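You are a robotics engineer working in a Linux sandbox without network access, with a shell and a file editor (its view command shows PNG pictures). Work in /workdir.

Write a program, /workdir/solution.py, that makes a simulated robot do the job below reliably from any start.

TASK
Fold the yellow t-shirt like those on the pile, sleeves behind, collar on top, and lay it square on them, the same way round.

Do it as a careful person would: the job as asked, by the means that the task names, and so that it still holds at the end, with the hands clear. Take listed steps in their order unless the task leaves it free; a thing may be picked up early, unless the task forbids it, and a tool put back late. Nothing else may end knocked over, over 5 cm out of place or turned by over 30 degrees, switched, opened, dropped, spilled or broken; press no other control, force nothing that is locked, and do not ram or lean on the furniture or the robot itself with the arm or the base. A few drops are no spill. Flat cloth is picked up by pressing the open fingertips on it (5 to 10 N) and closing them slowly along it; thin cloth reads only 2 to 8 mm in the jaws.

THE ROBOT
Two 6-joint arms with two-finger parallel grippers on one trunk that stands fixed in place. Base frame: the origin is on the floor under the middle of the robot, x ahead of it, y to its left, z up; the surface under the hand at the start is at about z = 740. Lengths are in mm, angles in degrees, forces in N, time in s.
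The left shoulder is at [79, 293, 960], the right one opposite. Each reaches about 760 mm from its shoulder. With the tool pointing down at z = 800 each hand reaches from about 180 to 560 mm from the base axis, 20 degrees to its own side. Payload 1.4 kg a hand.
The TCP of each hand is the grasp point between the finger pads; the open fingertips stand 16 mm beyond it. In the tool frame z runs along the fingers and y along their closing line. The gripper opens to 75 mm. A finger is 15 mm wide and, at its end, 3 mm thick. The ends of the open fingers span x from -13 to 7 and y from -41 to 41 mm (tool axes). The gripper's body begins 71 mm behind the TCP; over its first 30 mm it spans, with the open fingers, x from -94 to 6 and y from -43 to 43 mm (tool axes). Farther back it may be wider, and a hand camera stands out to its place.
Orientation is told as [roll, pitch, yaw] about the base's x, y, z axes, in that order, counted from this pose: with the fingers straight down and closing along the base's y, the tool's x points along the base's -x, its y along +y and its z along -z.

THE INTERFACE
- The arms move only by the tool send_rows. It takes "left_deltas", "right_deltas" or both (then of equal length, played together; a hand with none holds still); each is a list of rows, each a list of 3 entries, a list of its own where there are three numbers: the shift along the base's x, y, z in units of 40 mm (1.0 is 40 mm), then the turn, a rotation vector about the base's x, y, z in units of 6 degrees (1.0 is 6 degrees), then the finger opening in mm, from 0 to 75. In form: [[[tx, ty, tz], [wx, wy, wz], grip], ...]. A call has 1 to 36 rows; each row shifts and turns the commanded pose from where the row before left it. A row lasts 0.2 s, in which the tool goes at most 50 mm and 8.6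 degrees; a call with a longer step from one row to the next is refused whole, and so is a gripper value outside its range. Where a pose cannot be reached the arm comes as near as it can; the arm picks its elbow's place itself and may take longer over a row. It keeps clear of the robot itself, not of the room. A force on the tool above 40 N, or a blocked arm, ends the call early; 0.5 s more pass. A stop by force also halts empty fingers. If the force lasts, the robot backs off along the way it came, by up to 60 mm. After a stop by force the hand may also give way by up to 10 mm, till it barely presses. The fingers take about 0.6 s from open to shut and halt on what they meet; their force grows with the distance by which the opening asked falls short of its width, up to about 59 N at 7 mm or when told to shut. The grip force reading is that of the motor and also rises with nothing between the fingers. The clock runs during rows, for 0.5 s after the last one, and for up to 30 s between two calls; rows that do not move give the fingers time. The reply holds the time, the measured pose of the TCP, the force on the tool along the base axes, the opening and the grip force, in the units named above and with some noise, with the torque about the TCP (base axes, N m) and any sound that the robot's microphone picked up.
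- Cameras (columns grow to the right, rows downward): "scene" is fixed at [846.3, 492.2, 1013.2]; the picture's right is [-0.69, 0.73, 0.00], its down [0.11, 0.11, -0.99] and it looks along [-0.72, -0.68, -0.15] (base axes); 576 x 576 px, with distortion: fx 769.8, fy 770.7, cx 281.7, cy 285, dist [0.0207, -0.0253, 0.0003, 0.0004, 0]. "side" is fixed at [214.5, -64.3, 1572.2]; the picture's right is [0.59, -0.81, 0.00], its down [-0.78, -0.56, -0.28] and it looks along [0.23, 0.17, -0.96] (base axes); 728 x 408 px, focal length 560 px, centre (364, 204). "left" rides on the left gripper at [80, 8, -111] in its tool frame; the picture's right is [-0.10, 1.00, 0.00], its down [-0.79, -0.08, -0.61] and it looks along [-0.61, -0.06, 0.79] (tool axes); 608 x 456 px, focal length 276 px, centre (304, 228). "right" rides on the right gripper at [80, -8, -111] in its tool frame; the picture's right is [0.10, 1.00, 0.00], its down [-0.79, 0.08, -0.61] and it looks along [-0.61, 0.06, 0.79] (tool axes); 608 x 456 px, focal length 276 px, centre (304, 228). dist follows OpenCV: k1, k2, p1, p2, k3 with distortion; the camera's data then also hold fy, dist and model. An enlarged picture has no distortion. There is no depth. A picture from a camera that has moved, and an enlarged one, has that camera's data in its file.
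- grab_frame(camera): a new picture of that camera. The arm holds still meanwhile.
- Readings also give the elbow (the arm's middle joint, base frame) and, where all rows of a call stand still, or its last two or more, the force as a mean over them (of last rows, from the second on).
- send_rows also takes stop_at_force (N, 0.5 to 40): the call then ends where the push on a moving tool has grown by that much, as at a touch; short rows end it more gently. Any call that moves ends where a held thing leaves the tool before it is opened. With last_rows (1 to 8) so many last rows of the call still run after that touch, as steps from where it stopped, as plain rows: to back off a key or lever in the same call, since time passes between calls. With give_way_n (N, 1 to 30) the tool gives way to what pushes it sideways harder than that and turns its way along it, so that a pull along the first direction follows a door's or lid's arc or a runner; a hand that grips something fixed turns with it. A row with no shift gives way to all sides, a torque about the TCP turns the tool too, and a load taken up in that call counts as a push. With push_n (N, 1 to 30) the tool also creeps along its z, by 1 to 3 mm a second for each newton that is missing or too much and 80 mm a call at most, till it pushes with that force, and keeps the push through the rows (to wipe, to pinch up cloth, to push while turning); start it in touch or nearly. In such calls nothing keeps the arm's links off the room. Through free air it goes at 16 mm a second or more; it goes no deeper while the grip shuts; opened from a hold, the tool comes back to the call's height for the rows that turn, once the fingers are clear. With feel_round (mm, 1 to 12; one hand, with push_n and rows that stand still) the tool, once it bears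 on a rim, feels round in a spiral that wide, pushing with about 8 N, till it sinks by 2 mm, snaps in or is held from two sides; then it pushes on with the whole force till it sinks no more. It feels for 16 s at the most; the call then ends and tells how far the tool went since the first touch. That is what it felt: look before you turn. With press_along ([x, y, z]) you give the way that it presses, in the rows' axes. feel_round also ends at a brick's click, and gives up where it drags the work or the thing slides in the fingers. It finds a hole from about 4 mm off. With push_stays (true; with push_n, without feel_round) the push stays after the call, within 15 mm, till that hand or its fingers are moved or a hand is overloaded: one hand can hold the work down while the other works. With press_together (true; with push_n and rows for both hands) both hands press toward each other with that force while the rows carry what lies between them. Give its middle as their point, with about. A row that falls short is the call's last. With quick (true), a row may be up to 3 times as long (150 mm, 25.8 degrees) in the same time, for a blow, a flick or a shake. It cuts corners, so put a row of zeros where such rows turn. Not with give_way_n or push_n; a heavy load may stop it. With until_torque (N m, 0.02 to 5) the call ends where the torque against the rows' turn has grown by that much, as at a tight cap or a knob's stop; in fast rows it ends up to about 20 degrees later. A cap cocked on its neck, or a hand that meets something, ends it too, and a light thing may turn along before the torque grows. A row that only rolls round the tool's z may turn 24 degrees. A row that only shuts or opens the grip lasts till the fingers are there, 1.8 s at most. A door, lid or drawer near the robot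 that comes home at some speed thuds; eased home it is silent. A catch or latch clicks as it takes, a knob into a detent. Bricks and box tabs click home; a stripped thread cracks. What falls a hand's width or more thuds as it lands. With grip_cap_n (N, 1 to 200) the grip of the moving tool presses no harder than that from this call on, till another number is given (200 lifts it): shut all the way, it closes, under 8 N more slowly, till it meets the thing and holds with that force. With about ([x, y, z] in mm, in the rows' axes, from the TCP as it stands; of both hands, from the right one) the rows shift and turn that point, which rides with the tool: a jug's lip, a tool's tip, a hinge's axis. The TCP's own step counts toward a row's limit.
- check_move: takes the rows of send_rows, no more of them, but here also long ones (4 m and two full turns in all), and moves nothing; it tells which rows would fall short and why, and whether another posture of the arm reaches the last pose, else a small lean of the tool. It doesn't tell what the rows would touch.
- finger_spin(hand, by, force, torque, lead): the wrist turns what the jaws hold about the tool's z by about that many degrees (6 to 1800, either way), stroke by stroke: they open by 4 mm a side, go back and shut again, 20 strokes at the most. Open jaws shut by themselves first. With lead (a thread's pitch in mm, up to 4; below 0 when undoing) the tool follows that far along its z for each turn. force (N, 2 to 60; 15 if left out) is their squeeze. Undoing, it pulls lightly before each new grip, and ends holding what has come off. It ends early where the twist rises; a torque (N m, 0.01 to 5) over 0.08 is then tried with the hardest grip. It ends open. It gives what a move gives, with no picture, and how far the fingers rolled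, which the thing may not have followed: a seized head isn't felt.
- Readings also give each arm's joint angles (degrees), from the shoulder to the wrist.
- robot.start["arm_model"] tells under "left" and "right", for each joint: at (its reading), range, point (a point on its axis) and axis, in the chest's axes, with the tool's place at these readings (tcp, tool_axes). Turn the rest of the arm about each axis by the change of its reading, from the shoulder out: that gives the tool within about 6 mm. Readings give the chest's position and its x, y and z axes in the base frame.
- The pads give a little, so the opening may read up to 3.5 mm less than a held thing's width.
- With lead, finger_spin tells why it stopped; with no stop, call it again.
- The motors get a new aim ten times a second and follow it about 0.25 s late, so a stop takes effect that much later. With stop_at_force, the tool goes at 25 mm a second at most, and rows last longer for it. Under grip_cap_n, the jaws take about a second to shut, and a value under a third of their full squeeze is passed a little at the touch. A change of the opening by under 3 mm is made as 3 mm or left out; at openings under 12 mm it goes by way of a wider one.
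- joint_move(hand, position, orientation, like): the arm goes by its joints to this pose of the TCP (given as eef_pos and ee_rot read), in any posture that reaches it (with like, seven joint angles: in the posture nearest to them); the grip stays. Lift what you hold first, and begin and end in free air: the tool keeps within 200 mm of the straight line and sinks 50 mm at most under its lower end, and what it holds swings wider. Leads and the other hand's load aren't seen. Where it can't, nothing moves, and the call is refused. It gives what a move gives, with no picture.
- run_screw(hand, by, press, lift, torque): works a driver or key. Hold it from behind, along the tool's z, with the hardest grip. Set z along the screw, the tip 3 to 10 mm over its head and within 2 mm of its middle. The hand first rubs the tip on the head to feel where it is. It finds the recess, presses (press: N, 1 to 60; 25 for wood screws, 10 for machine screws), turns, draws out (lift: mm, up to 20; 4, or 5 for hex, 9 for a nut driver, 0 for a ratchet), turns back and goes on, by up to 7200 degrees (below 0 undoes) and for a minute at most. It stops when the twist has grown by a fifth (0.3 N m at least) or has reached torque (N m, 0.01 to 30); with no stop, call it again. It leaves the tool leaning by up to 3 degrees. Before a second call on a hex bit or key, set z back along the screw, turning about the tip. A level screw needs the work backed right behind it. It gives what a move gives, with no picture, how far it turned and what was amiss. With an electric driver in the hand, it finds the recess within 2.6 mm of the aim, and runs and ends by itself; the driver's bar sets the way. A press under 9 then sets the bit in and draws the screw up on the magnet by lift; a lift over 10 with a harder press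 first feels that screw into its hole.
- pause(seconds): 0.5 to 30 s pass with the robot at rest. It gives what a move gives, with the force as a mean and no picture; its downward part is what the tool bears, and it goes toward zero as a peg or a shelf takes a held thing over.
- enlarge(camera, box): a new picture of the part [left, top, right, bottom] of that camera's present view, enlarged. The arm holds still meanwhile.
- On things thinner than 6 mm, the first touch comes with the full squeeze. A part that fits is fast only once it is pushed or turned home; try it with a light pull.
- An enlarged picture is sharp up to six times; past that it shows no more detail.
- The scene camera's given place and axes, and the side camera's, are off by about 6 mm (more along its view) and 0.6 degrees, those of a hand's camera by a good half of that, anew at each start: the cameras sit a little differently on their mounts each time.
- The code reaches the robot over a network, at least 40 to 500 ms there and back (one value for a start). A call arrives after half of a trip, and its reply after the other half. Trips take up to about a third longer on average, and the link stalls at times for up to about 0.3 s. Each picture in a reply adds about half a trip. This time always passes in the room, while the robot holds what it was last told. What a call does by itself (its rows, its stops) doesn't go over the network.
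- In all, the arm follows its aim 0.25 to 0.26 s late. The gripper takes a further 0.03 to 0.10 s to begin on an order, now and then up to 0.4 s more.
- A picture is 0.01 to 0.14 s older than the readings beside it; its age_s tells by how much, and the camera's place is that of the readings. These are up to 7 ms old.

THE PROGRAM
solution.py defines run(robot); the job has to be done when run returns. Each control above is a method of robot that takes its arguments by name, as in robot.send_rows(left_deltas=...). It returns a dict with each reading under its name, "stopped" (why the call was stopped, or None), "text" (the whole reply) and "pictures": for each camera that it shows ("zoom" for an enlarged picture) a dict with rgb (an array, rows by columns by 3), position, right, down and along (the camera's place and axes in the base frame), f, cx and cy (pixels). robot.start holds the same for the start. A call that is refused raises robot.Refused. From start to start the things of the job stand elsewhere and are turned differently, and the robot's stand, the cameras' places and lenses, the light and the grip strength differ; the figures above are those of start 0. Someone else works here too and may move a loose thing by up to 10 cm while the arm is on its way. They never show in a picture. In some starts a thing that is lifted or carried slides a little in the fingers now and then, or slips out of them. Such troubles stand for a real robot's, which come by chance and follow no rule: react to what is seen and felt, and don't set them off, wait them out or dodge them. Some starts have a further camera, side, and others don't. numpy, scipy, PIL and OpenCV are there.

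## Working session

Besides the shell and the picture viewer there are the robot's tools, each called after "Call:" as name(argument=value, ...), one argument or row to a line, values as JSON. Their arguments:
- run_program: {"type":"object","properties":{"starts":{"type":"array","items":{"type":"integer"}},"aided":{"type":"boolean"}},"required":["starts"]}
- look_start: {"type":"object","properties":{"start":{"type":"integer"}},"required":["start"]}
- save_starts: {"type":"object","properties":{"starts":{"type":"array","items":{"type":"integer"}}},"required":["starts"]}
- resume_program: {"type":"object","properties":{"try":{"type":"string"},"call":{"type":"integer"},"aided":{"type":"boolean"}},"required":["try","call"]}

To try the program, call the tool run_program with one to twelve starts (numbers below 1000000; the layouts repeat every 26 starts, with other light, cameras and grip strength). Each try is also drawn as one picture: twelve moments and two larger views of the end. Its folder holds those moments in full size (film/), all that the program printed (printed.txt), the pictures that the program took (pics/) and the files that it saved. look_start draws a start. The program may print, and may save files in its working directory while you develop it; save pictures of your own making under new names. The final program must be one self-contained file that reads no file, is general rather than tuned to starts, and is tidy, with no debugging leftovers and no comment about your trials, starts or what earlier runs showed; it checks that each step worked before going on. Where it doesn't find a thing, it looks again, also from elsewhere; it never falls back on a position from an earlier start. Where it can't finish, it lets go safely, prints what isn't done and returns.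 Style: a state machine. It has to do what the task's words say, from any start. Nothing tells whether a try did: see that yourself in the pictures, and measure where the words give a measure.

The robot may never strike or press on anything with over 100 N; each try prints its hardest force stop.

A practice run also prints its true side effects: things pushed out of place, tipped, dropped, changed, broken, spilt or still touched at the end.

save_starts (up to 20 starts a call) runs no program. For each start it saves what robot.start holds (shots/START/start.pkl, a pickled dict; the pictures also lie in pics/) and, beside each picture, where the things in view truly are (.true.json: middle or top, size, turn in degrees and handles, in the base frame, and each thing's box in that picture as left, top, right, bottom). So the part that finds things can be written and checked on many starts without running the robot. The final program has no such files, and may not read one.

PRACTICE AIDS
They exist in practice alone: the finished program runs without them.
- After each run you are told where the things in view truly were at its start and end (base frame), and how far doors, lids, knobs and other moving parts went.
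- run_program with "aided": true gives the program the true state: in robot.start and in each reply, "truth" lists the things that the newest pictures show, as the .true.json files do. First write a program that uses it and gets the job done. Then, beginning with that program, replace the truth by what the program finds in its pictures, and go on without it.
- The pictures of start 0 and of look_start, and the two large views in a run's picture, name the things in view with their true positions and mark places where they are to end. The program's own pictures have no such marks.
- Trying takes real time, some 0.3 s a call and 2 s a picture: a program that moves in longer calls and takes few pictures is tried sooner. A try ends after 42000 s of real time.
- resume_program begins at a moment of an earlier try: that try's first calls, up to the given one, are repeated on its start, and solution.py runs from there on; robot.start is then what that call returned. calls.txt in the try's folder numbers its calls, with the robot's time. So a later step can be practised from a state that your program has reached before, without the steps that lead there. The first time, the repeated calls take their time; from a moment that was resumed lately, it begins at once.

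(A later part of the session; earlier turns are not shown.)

View /workdir/dev/v.jpg

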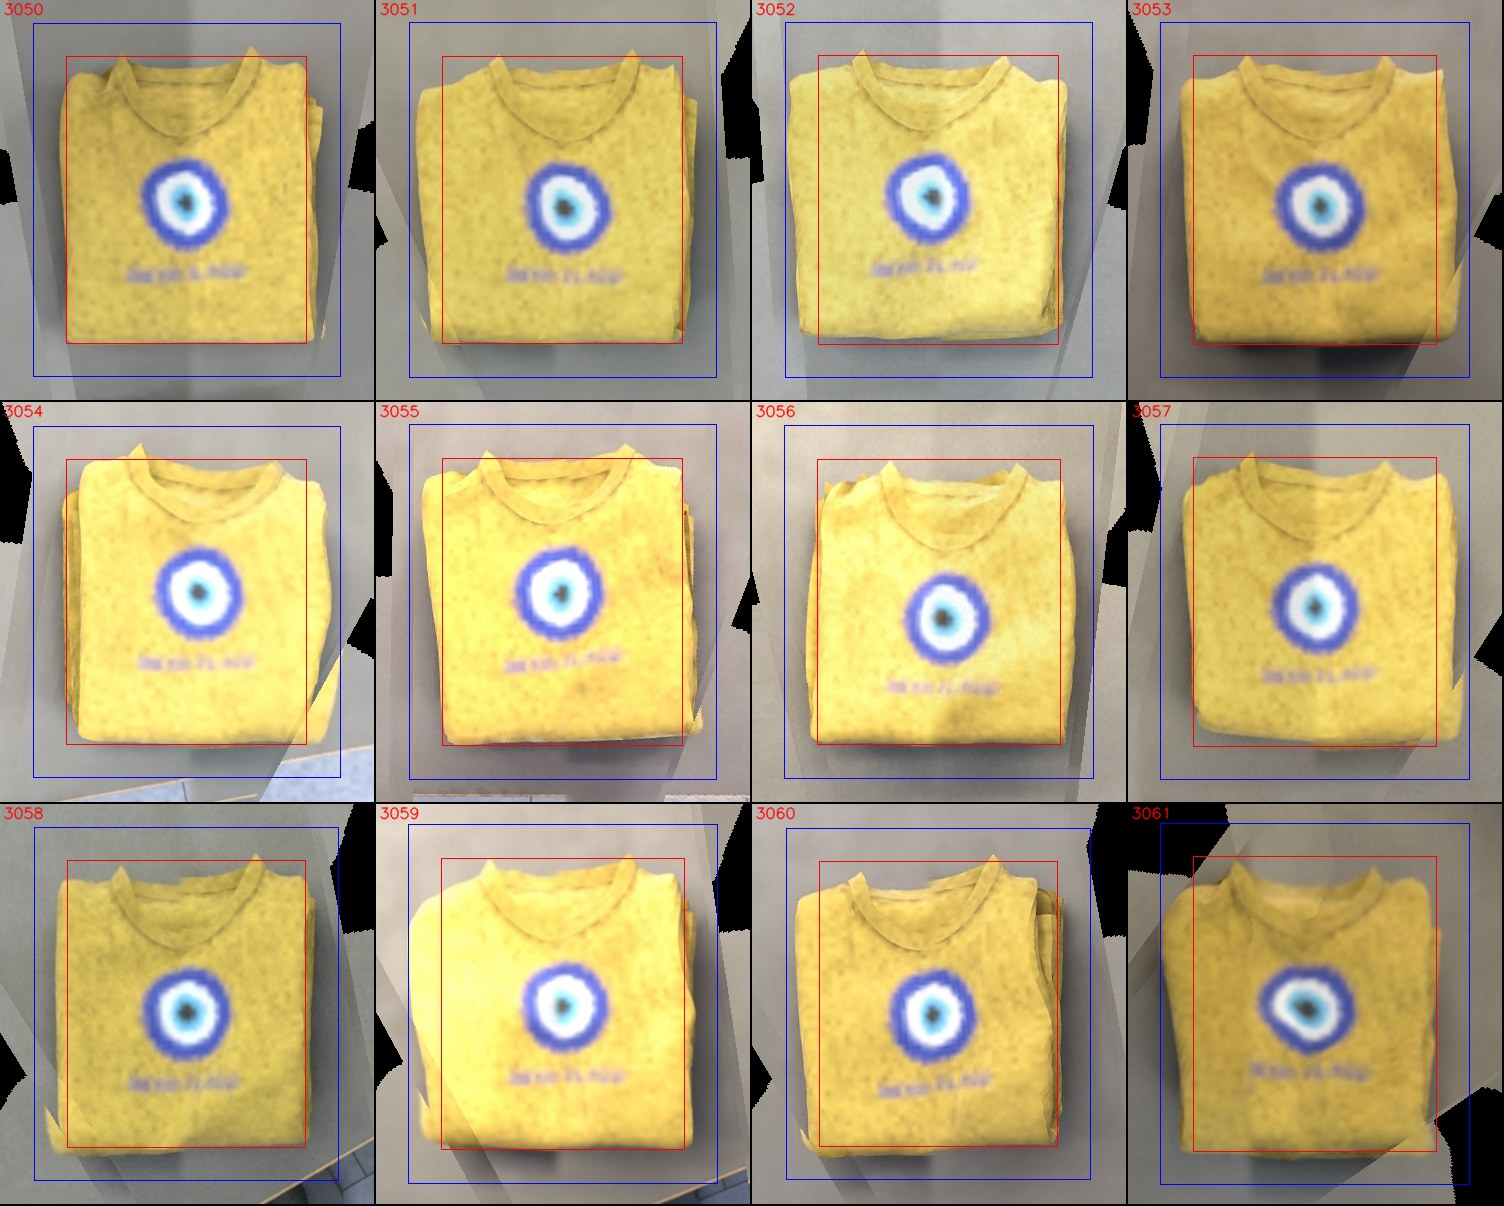

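```bash
cd /workdir && ls && ls dev src && cmp solution.py dev/solution_069.py && wc solution.py
```

```text
__pycache__
dev
pics
runs
shots
solution.py
src
start0
dev:
__pycache__
arc
arc.py
arc2.pkl
arc2.py
arc3.py
arc4.pkl
arc4.py
arc5.py
arc_old
arcpics.py
build.sh
camfit.py
clean.py
cmp.py
collar_stats.py
conf.py
crop.py
dbg.py
dry.py
dry_old.py
e1.py
e10.py
e11.py
e2.py
e3.py
e4.py
e5.py
e6.py
e7.py
e8.py
e9.py
ed.py
ends.py
ends2.py
fin.py
fric.py
gf.pkl
globfit.py
hm.py
hook.py
kin.py
laid.py
last.sh
lens.py
lib.py
m_right.jpg
m_scene.jpg
m_side.jpg
meas.py
mont.py
obs.py
pic.py
piles.pkl
relief.py
rep.sh
shear.py
sheet.py
show.py
snaps.py
solution_052.py
solution_055.py
solution_065.py
solution_069.py
solution_076.py
src_043
src_045
src_051
src_052
src_055
src_065
src_069
src_076
src_old
src_old2
src_old3
src_old4
src_old5
src_old6
src_old7
src_old8
stages.py
stiff.py
sum.sh
survey.py
t10.py
t11.py
t12.py
t13.py
t14.py
t15.py
t16.py
t17.py
t18.py
t19.py
t20.py
t21.py
t22.py
t23.py
t24.py
t25.py
t26.py
t27.py
t28.py
t29.py
t3.py
t30.py
t31.py
t32.py
t33.py
t34.py
t35.py
t36.py
t37.py
t38.py
t39.py
t4.py
t40.py
t41.py
t42.py
t43.py
t44.py
t45.py
t5.py
t6.py
t7.py
t8.py
t9.py
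t_cal.py
t_mask.py
t_pile.py
t_pile2.py
t_reach.py
t_stereo.py
tpl.py
tplfit.py
v.jpg
v0.py
v1.py
v10.py
v2.jpg
v2.py
v3.py
v4.py
v5.py
v6.py
v7.py
v8.py
v9.py
widths.py
x1.py
x2.py
x3.py
x4.py
x5.py
x6.py
x_parts.py
x_resume.py
x_slide.py

src:
a_motion.py
b_vision.py
c_skills.py
d_job.py
 1487 10034 78310 solution.py
```

```bash
cd /workdir && sed -n 1,520p solution.py
```

```text
"""Fold a t-shirt that lies face down and lay it square on the pile beside it."""
from collections import Counter

import cv2
import numpy as np
from scipy.spatial.transform import Rotation

TABLE = 740.0                                   # height of the work surface
UP = np.array([0.0, 0.0, 1.0])
TOOL_DOWN = np.diag([-1.0, 1.0, -1.0])
TIP = np.array([-3.0, 0.0, 16.0])               # between the fingertips, tool axes
FINGER = 15.0                                   # a finger's width
JOINTS = [0, 1, 3, 4, 5, 6]                     # the readings that are real joints
STICTION = np.array([0.35, 1.1, 1.0, 1.1, 0.4, 0.7])     # degrees a joint trails its aim
SOFTNESS = np.array([0.72, 0.72, 0.72, 5.7, 5.7, 5.7])   # degrees per N m
CAMERA = np.array([83.0, 0.0, -127.0])          # a hand's camera from the fingertips, tool axes


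class Trouble(Exception):
    """A step could not be carried out as planned."""


# ---------------------------------------------------------------- geometry

def turn(axis, degrees):
    """Rotation matrix about a unit axis."""
    x, y, z = axis
    c, s = np.cos(np.radians(degrees)), np.sin(np.radians(degrees))
    k = 1 - c
    return np.array([[c + x * x * k, x * y * k - z * s, x * z * k + y * s],
                     [y * x * k + z * s, c + y * y * k, y * z * k - x * s],
                     [z * x * k - y * s, z * y * k + x * s, c + z * z * k]])


def rotvec(matrix):
    return Rotation.from_matrix(matrix).as_rotvec(degrees=True)


def from_rotvec(vector):
    angle = np.linalg.norm(vector)
    return turn(vector / angle, angle) if angle > 1e-9 else np.eye(3)


def attitude(roll=0.0, pitch=0.0, yaw=0.0):
    """Tool axes for the robot's own roll, pitch and yaw."""
    return turn(UP, yaw) @ turn((0, 1, 0), pitch) @ turn((1, 0, 0), roll) @ TOOL_DOWN


def heading(degrees):
    return np.array([np.cos(np.radians(degrees)), np.sin(np.radians(degrees)), 0.0])


def bearing(vector):
    return float(np.degrees(np.arctan2(vector[1], vector[0])))


def wrap(degrees):
    return (degrees + 180.0) % 360.0 - 180.0


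def ease(count):
    """Fractions of a motion that starts and ends softly, without the leading zero."""
    t = np.arange(1, count + 1) / count
    return 0.4 * t + 0.6 * (3 - 2 * t) * t * t


class Frame:
    """A place on the table: u runs along the heading, v to its left."""

    def __init__(self, x, y, angle):
        self.origin = np.array([x, y, 0.0])
        self.angle = float(angle)
        self.u, self.v = heading(angle), heading(angle + 90)

    def point(self, u, v, z=TABLE):
        return self.origin + np.multiply.outer(u, self.u) + np.multiply.outer(v, self.v) + z * UP

    def local(self, points):
        offset = np.asarray(points)[..., :2] - self.origin[:2]
        return np.stack([offset @ self.u[:2], offset @ self.v[:2]], -1)


class Pose:
    """Fingertip place, tool axes, finger opening and downward press of one hand."""

    def __init__(self, tip, axes, grip, press=0.0):
        self.tip, self.axes, self.grip, self.press = np.array(tip, float), axes, grip, press

    def but(self, shift=0.0, **changes):
        fields = dict(tip=self.tip + shift, axes=self.axes, grip=self.grip, press=self.press)
        return Pose(**{**fields, **changes})

    def toward(self, other, t):
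        axes = from_rotvec(t * rotvec(other.axes @ self.axes.T)) @ self.axes
        return Pose(self.tip + t * (other.tip - self.tip), axes,
                    self.grip + t * (other.grip - self.grip),
                    self.press + t * (other.press - self.press))


# ---------------------------------------------------------------- the arms

class Arm:
    """Kinematics, calibration and command state of one arm."""

    def __init__(self, name, start):
        model, chest = start["arm_model"][name], np.array(start["chest position"])
        self.name, self.side = name, 1 if name == "left" else -1
        self.zero = np.array(model["at"])[JOINTS]
        self.limits = np.array(model["range"])[JOINTS]
        self.points = np.array(model["point"])[JOINTS] + chest
        axes = np.array(model["axis"])[JOINTS]
        self.axes = axes / np.linalg.norm(axes, axis=1)[:, None]
        self.tcp = np.array(model["tcp"]) + chest
        self.tool = Rotation.from_matrix(np.array(model["tool_axes"]).T).as_matrix()
        self.errors = np.zeros(15)      # joint zeros, camera turn and shift, base shift
        self.tones = 0.1, 0.5           # how yellow the bare table and the cloth are to its camera
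        self.read(start)
        self.aim = self.q.copy()        # the joint angles that the robot is commanded to
        self.trim = np.zeros(6)
        self.goal = self.pose()

    def read(self, reply):
        self.q = np.array(reply[self.name + "_joint angles"])[JOINTS]
        self.gap = reply[self.name + "_finger_gap"]

    def holds(self):
        """Whether there is cloth between the jaws."""
        return self.goal.grip == 0 and 0.6 < self.gap < 25

    def chain(self, q):
        """TCP, tool axes, and every joint's point and axis at these joint angles."""
        rot, shift, points, axes = np.eye(3), np.zeros(3), [], []
        for point, axis, angle in zip(self.points, self.axes, q - self.zero):
            points.append(rot @ point + shift)
            axes.append(rot @ axis)
            step = turn(axis, angle)
            shift = shift + rot @ (point - step @ point)
            rot = rot @ step
        return rot @ self.tcp + shift, rot @ self.tool, np.array(points), np.array(axes)

    def true_chain(self, q, errors=None):
        errors = self.errors if errors is None else errors
        tcp, tool, points, axes = self.chain(q + errors[:6])
        return tcp + errors[12:], tool, points + errors[12:], axes

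    def pose(self, q=None):
        tcp, tool, _, _ = self.true_chain(self.q if q is None else q)
        return Pose(tcp + tool @ TIP, tool, self.gap)

    def solve(self, pose, seed=None, margin=3.5):
        """Joint readings that put the hand at the pose, or None."""
        q = np.array(self.q if seed is None else seed)
        target = pose.tip - pose.axes @ TIP
        low, high = self.limits[:, 0] + margin, self.limits[:, 1] - margin
        low[2] = 20 + margin                    # the elbow is never stretched straight
        for _ in range(40):
            tcp, tool, points, axes = self.true_chain(q)
            miss = np.r_[target - tcp, 200 * np.radians(rotvec(pose.axes @ tool.T))]
            if np.linalg.norm(miss) < 0.3:
                return q
            jacobian = np.c_[np.cross(axes, tcp - points), 200 * axes].T
            step = np.degrees(jacobian.T @ np.linalg.solve(jacobian @ jacobian.T + 100 * np.eye(6), miss))
            moved = np.clip(q + step * min(1.0, 25 / np.abs(step).max()), low, high)
            if np.abs(moved - q).max() < 0.01:
                break
            q = moved
        return None

    def leans(self, tips, yaws, least=0.0):
        """For a path of tips, tool axes that lean about the closing line no more than reach demands."""
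        pitches, q = [least], self.zero
        for tip, yaw in zip(tips, np.broadcast_to(yaws, len(tips))):
            tip = tip + 15 * heading(bearing(tip - self.points[0]))       # reach to spare
            for pitch in np.arange(max(least, pitches[-1] - 4), 62, 2):
                found = self.solve(Pose(tip, attitude(0, -pitch, yaw), 0), q, margin=5)
                if found is not None:
                    break
            else:
                raise Trouble(f"the {self.name} hand does not reach {np.round(tip)}")
            q = found
            pitches.append(pitch)
        steps = np.abs(np.subtract.outer(np.arange(len(tips)), np.arange(len(tips))))
        pitches = (np.array(pitches[1:]) - 3.0 * steps).max(1)
        return [attitude(0, -pitch, yaw) for pitch, yaw in zip(pitches, np.broadcast_to(yaws, len(tips)))]

    def within_reach(self, path, seed=None):
        """The path with the tool tipped away from the shoulder, or toward it, as far as reach demands."""
        def tipped(pose, degrees):
            return pose.but(axes=turn(heading(bearing(pose.tip - self.points[0]) + 90), -degrees) @ pose.axes)
        needs, q = [], self.q if seed is None else seed
        for pose in path:
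            last = needs[-1] if needs else 0
            for degrees in sorted(range(-40, 70, 2), key=lambda d: abs(d - np.sign(last) * max(abs(last) - 4, 0))):
                found = self.solve(tipped(pose, degrees), q, margin=5)
                if found is not None:
                    break
            else:
                raise Trouble(f"the {self.name} hand does not reach {np.round(pose.tip)}")
            q = found
            needs.append(degrees)
        slope = 2.5 * np.abs(np.subtract.outer(np.arange(len(path)), np.arange(len(path))))
        needs = np.maximum(needs - slope, 0).max(1) + np.minimum(needs + slope, 0).min(1)
        return [tipped(pose, degrees) for pose, degrees in zip(path, needs)]

    def aims(self, poses):
        """Joint commands for the poses, with a lead for friction and for the press."""
        q, commands = self.q, []
        drag = np.clip((self.aim - self.q) / STICTION, -1, 1)
        for pose in poses:
            ahead = self.solve(pose, q, margin=1)
            if ahead is None:
                raise Trouble(f"the {self.name} hand does not reach {np.round(pose.tip)}")
            drag = np.clip(drag + (ahead - q) / 0.25, -1, 1)
            q = ahead
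            _, _, points, axes = self.true_chain(q)
            torque = np.cross(axes, pose.tip - points) @ (-pose.press * UP) / 1000
            command = q + STICTION * drag + SOFTNESS * torque + self.trim
            commands.append(np.clip(command, self.limits[:, 0] + 1.5, self.limits[:, 1] - 1.5))
        return commands

    def rows(self, commands, grips):
        """Rows for send_rows, and for each the share that it uses of the longest step allowed."""
        tcp, tool, _, _ = self.chain(self.aim)
        rows, shares = [], []
        for command, grip in zip(commands, grips):
            next_tcp, next_tool, _, _ = self.chain(command)
            shift, spin = next_tcp - tcp, rotvec(next_tool @ tool.T)
            rows.append([(shift / 40).tolist(), (spin / 6).tolist(), float(np.clip(grip, 0, 75))])
            shares.append(max(np.linalg.norm(shift) / 48, np.linalg.norm(spin) / 8.3))
            tcp, tool = next_tcp, next_tool
        return rows, shares


class Rig:
    """Moves both arms along poses given in true coordinates."""

    def __init__(self, robot):
        self.robot = robot
        self.left, self.right = Arm("left", robot.start), Arm("right", robot.start)
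        self.arms = (self.left, self.right)
        self.doubted = None             # where the shirt was last thought to have moved from

    def other(self, arm):
        return self.right if arm is self.left else self.left

    def take(self, reply):
        for arm in self.arms:
            arm.read(reply)

    def plan(self, paths):
        """Rows for paths played together; a step that is too long is split."""
        count = max(len(path) for path in paths.values())
        paths = {arm: path + [path[-1]] * (count - len(path)) for arm, path in paths.items()}
        aims = {arm: arm.aims(path) for arm, path in paths.items()}
        shares = [arm.rows(aims[arm], [0] * count)[1] for arm in paths]
        parts = np.ceil(np.max(shares, 0) * 1.02 + 1e-6).astype(int)
        plans = {}
        for arm, path in paths.items():
            commands, grips = [], []
            for before, after, pose, n in zip([arm.aim] + aims[arm], aims[arm], path, parts):
                commands += [before + (after - before) * k / n for k in range(1, n + 1)]
                grips += [pose.grip] * n
            plans[arm] = commands, arm.rows(commands, grips)[0]
        return plans

    def follow(self, paths):
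        """Play one list of poses per arm. Raises Trouble where the robot stops or falls short."""
        plans = self.plan(paths)
        count = len(next(iter(plans.values()))[0])
        for first in range(0, count, 36):
            last = min(first + 36, count)
            deltas = {arm.name + "_deltas": rows[first:last] for arm, (_, rows) in plans.items()}
            reply = self.robot.send_rows(**deltas)
            self.take(reply)
            short = [f"{key}: {reply[key]}" for key in reply if "out of reach" in key]
            if reply["stopped"] or short:
                for arm in paths:
                    arm.aim, arm.trim = arm.q.copy(), np.zeros(6)
                    arm.goal = arm.pose().but(grip=paths[arm][0].grip)
                raise Trouble(str(reply["stopped"] or short[0]))
            for arm, (commands, _) in plans.items():
                arm.aim = commands[last - 1]
        for arm, path in paths.items():
            arm.goal = path[-1]

    def carry(self, paths):
        """Follow paths on which the tools may tip as reach demands."""
        self.follow({arm: arm.within_reach(path) for arm, path in paths.items()})

    def hindrance(self, paths):
        """What keeps the arms from following the paths; nothing if they stay clear of the robot and of each other."""
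        stride = -(-max(len(path) for path in paths.values()) // 35)
        thinned = {arm: path[stride - 1::stride] + path[-1:] for arm, path in paths.items()}
        try:
            deltas = {arm.name + "_deltas": arm.rows(arm.aims(path), [pose.grip for pose in path])[0]
                      for arm, path in thinned.items()}
        except Trouble as trouble:
            return str(trouble)
        verdict = self.robot.check_move(**deltas)["text"]
        return "" if "every row is in reach" in verdict else verdict

    def allows(self, paths):
        return not self.hindrance(paths)

    @staticmethod
    def line(legs, speed=30.0, spin=6.0):
        """Straight paths of equal length, for {arm: (from, to)}; speeds are per row."""
        count = 1
        for start, end in legs.values():
            count = max(count, np.linalg.norm(end.tip - start.tip) / speed,
                        np.linalg.norm(rotvec(end.axes @ start.axes.T)) / spin)
        return {arm: [start.toward(end, t).but(grip=end.grip) for t in ease(int(np.ceil(count)))]
                for arm, (start, end) in legs.items()}

    def route(self, *stations, speed=30.0, spin=6.0):
        """Paths through stations, each a dict of poses by arm."""
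        at = {arm: arm.goal for station in stations for arm in station}
        paths = {arm: [] for arm in at}
        for station in stations:
            legs = {arm: (at[arm], station.get(arm, at[arm])) for arm in at}
            for arm, part in self.line(legs, speed, spin).items():
                paths[arm] += part
            at.update(station)
        return paths

    def go(self, *stations, speed=30.0, spin=6.0):
        self.follow(self.route(*stations, speed=speed, spin=spin))

    def sweep(self, station):
        """Paths to a station through free air, straight in the joints."""
        legs, count = {}, 1
        for arm, pose in station.items():
            start, end = arm.solve(arm.goal, margin=0), arm.solve(pose, arm.zero)
            if end is None:
                raise Trouble(f"the {arm.name} hand does not reach {np.round(pose.tip)}")
            legs[arm] = arm.q if start is None else start, end
            count = max(count, np.linalg.norm(pose.tip - arm.goal.tip) / 36,
                        np.linalg.norm(rotvec(pose.axes @ arm.goal.axes.T)) / 6.3)
        paths = {}
        for arm, (start, end) in legs.items():
            floor = min(arm.goal.tip[2], station[arm].tip[2])
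            poses = [arm.pose(start + t * (end - start)) for t in ease(int(count) + 1)]
            paths[arm] = [pose.but(max(floor - pose.tip[2], 0) * UP, grip=station[arm].grip) for pose in poses]
        return paths

    def tries(self, station):
        """Move to the station if there is a clear way; tells whether there was."""
        for way in (self.sweep, self.route):
            paths = way(station)
            if self.allows(paths):
                self.follow(paths)
                return True
        return False

    def travel(self, station):
        """Bring empty hands to a station: together, or one by one with the other out of the way."""
        station = {arm: arm.within_reach([pose], arm.zero)[0] for arm, pose in station.items()}
        if self.tries(station):
            return
        waiting = [arm for arm in self.arms if not arm.holds()]
        for lift in (0, 0, 40):
            for arm in waiting if lift else ():
                self.tries({arm: arm.within_reach([arm.goal.but(lift * UP)])[0]})
            waiting = [arm for arm in waiting if not self.tries({arm: self.rest(arm)})]
        for arm, pose in station.items():
            if not self.tries({arm: pose}):
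                raise Trouble(f"the {arm.name} hand finds no clear way to {np.round(pose.tip)}")

    @staticmethod
    def rest(arm):
        return Pose((340, arm.side * 250, 945), attitude(), 0)

    def withdraw(self):
        """From any state: open the jaws, lift the hands and bring the arms to rest by their joints."""
        for arm in self.arms:
            lift = np.clip(TABLE + 150 - arm.pose().tip[2], 0, 120)
            rows = [[[0, 0, share * lift / 40], [0, 0, 0], 30] for share in (0, 0.1, 0.2, 0.2, 0.25, 0.25)]
            self.take(self.robot.send_rows(**{arm.name + "_deltas": rows}))
        for arm in self.arms:
            pose = self.rest(arm)
            q = arm.solve(pose, arm.zero)
            tcp, tool, _, _ = arm.chain(q)
            angles = Rotation.from_matrix(tool @ TOOL_DOWN.T).as_euler("xyz", degrees=True)
            try:
                self.take(self.robot.joint_move(hand=arm.name, position=tcp.tolist(), orientation=angles.tolist(),
                                                like=np.insert(q, 2, 0).tolist()))
            except self.robot.Refused:
                q, pose = arm.q.copy(), arm.pose()
            arm.aim, arm.goal = q, pose.but(grip=30)

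    def settle(self, arms):
        """Take out what friction has left between the hands and their goals."""
        for attempt in range(2):
            off = [arm for arm in arms if np.linalg.norm(arm.pose().tip - arm.goal.tip) > 2]
            if not off:
                break
            for arm in off:
                wanted = arm.solve(arm.goal, margin=0)
                if attempt and wanted is not None:
                    arm.trim = np.clip(0.8 * (wanted - arm.q), -1.5, 1.5)
            self.follow({arm: [arm.goal] * 2 for arm in off})
        for arm in arms:
            arm.trim = np.zeros(6)


# ---------------------------------------------------------------- seeing

CLOTH, PACKAGE = TABLE + 3, TABLE + 12          # heights of the flat shirt's outline and of the folded one's
# Half of a t-shirt's outline as (along from the hem, across from the middle): hem corner,
# armpit, lower and upper end of the sleeve, shoulder, collar. It is fitted to what is seen.
PATTERN = np.array([(0, 166.5), (262, 167), (246.5, 204.5), (341, 264), (405.5, 152), (441, 62)])
# The top edge from the middle outward, as (across, along from the collar's tips).
COLLAR_LINE = np.array([(0, -12), (25, -10), (38, -5), (51, 0), (62, -7), (152, -43)])
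HAND_MASK = np.array([(304, 178), (326, 188), (345, 235), (404, 290), (412, 322), (492, 332), (500, 456),
                      (108, 456), (116, 332), (196, 322), (204, 290), (263, 235), (282, 188)])
IS_CLOTH = 0.42                                 # of the way from the table's colour to the shirt's
ERROR_SPREAD = np.array([1.5, 1.5, 1.5, 3, 3, 3] + [0.4] * 3 + [3] * 3 + [6] * 3)


def yellowness(rgb):
    """Green over blue: unlike red, it also tells overexposed cloth from a table in warm light."""
    image = cv2.GaussianBlur(rgb, (0, 0), 0.8).astype(np.float32)
    return (image[..., 1] - image[..., 2]) / (image.max(2) + 25)


def sample(image, pixels, outside=0.0):
    pixels = np.asarray(pixels, np.float32) - 0.5
    return cv2.remap(image, pixels[..., 0], pixels[..., 1], cv2.INTER_LINEAR, borderValue=outside)


class View:
    """A picture from a hand's camera, with its place corrected by the arm's calibration."""

    def __init__(self, rig, arm, picture):
        self.arm, self.q, self.rgb = arm, arm.q.copy(), picture["rgb"]
        self.focal, self.centre = picture["f"], np.array([picture["cx"], picture["cy"]])
        tcp, tool, _, _ = arm.chain(self.q)
        self.mount_place = tool.T @ (np.array(picture["position"]) - tcp)
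        self.mount_axes = tool.T @ np.array([picture["right"], picture["down"], picture["along"]]).T
        self.yellow = yellowness(self.rgb)
        self.locate()
        self.clear = self.unhidden(rig.other(arm))

    def placed(self, errors):
        tcp, tool, _, _ = self.arm.true_chain(self.q, errors)
        return tcp + tool @ (self.mount_place + errors[9:12]), tool @ from_rotvec(errors[6:9]) @ self.mount_axes

    def locate(self):
        self.place, self.axes = self.placed(self.arm.errors)

    def project(self, points, placed=None):
        place, axes = placed or (self.place, self.axes)
        local = (points - place) @ axes
        return self.centre + self.focal * local[..., :2] / np.maximum(local[..., 2:], 1.0)

    def rays(self, pixels):
        flat = (np.asarray(pixels, float) - self.centre) / self.focal
        return np.concatenate([flat, np.ones_like(flat[..., :1])], -1) @ self.axes.T

    def cloth(self, pixels):
        """How much a grid of pixels looks like cloth: 0 is the bare table and 1 the shirt."""
        bare, cloth = self.arm.tones
        return (sample(self.yellow, pixels) - bare) / (cloth - bare)

    def sees(self, points):
        return (sample(self.clear, self.project(points)) > 0.99) & ((points - self.place) @ self.axes[:, 2] > 30)

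    def shows(self, points):
        """For a grid of points: where the picture shows cloth, and where it shows something else."""
        seen, cloth = self.sees(points), self.cloth(self.project(points)) > IS_CLOTH
        return seen & cloth, seen & ~cloth

    def unhidden(self, other):
        """1 where neither the camera's own shut hand nor the other arm is in the way."""
        clear = np.ones(self.yellow.shape, np.uint8)
        cv2.fillPoly(clear, [HAND_MASK], 0)
        tcp, tool, joints, _ = other.true_chain(other.q)
        body = tcp + tool @ (-44, 0, -85)
        limbs = [(tcp + tool @ TIP, body, 14, 66), (body, joints[4], 66, 50), (joints[4], joints[3], 50, 50),
                 (body, tcp + tool @ (85, 0, -111), 22, 28), (joints[3], joints[2], 48, 52)]
        rays = self.rays(np.stack(np.meshgrid(np.arange(2, clear.shape[1], 4), np.arange(2, clear.shape[0], 4)), -1))
        rays /= np.linalg.norm(rays, axis=-1, keepdims=True)
        free = np.ones(rays.shape[:2], bool)
        for start, end, first, last in limbs:
            for t in np.linspace(0, 1, 9):
                offset = start + t * (end - start) - self.place
                free &= offset @ offset - np.maximum(rays @ offset, 0) ** 2 > (first + t * (last - first)) ** 2
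        return clear * cv2.resize(free.astype(np.float32), clear.shape[::-1], interpolation=cv2.INTER_NEAREST)

    def edges(self, points, normals, reach):
        """Where the cloth ends near the points, along their outward normals.

        Gives the indices of the points with a clear edge, the edges' pixels and their normals."""
        pixels = self.project(points)
        along = self.project(points + np.cross(UP, normals)) - pixels
        along /= np.linalg.norm(along, axis=1)[:, None] + 1e-9
        across = np.c_[-along[:, 1], along[:, 0]]
        scale = ((self.project(points + normals) - pixels) * across).sum(1)
        across *= np.sign(scale)[:, None]
        width = np.clip(np.abs(scale) * reach, 2, 60)
        steps = np.arange(-int(width.max()) - 3, int(width.max()) + 3.1, 0.5)
        lines = pixels[:, None] + across[:, None] * steps[None, :, None]
        cloth, clear = self.cloth(lines), sample(self.clear, lines)
        drop = (cloth[:, :-12] - cloth[:, 12:]) * (np.minimum(clear[:, :-12], clear[:, 12:]) > 0.99)
        drop *= np.abs(steps[6:-6]) <= width[:, None]
        best = drop.argmax(1)
        found = np.flatnonzero((drop.max(1) > 0.5) & ((points - self.place) @ self.axes[:, 2] > 30))
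        offsets = []
        for i in found:
            ramp = cloth[i, best[i]:best[i] + 13]
            middle = (ramp[0] + ramp[-1]) / 2
            k = np.argmax(ramp < middle)
            offsets.append(steps[best[i] + k - 1] + 0.5 * (ramp[k - 1] - middle) / (ramp[k - 1] - ramp[k]))
        return found, pixels[found] + across[found] * np.array(offsets)[:, None], across[found]


def balance(views):
    """Find how yellow the bare table and the cloth are to each camera, from its views of the work area."""
    points = Frame(0, 0, 0).point(*np.meshgrid(np.arange(200, 720, 5), np.arange(-500, 501, 5)), CLOTH)
    for arm in {view.arm for view in views}:
```

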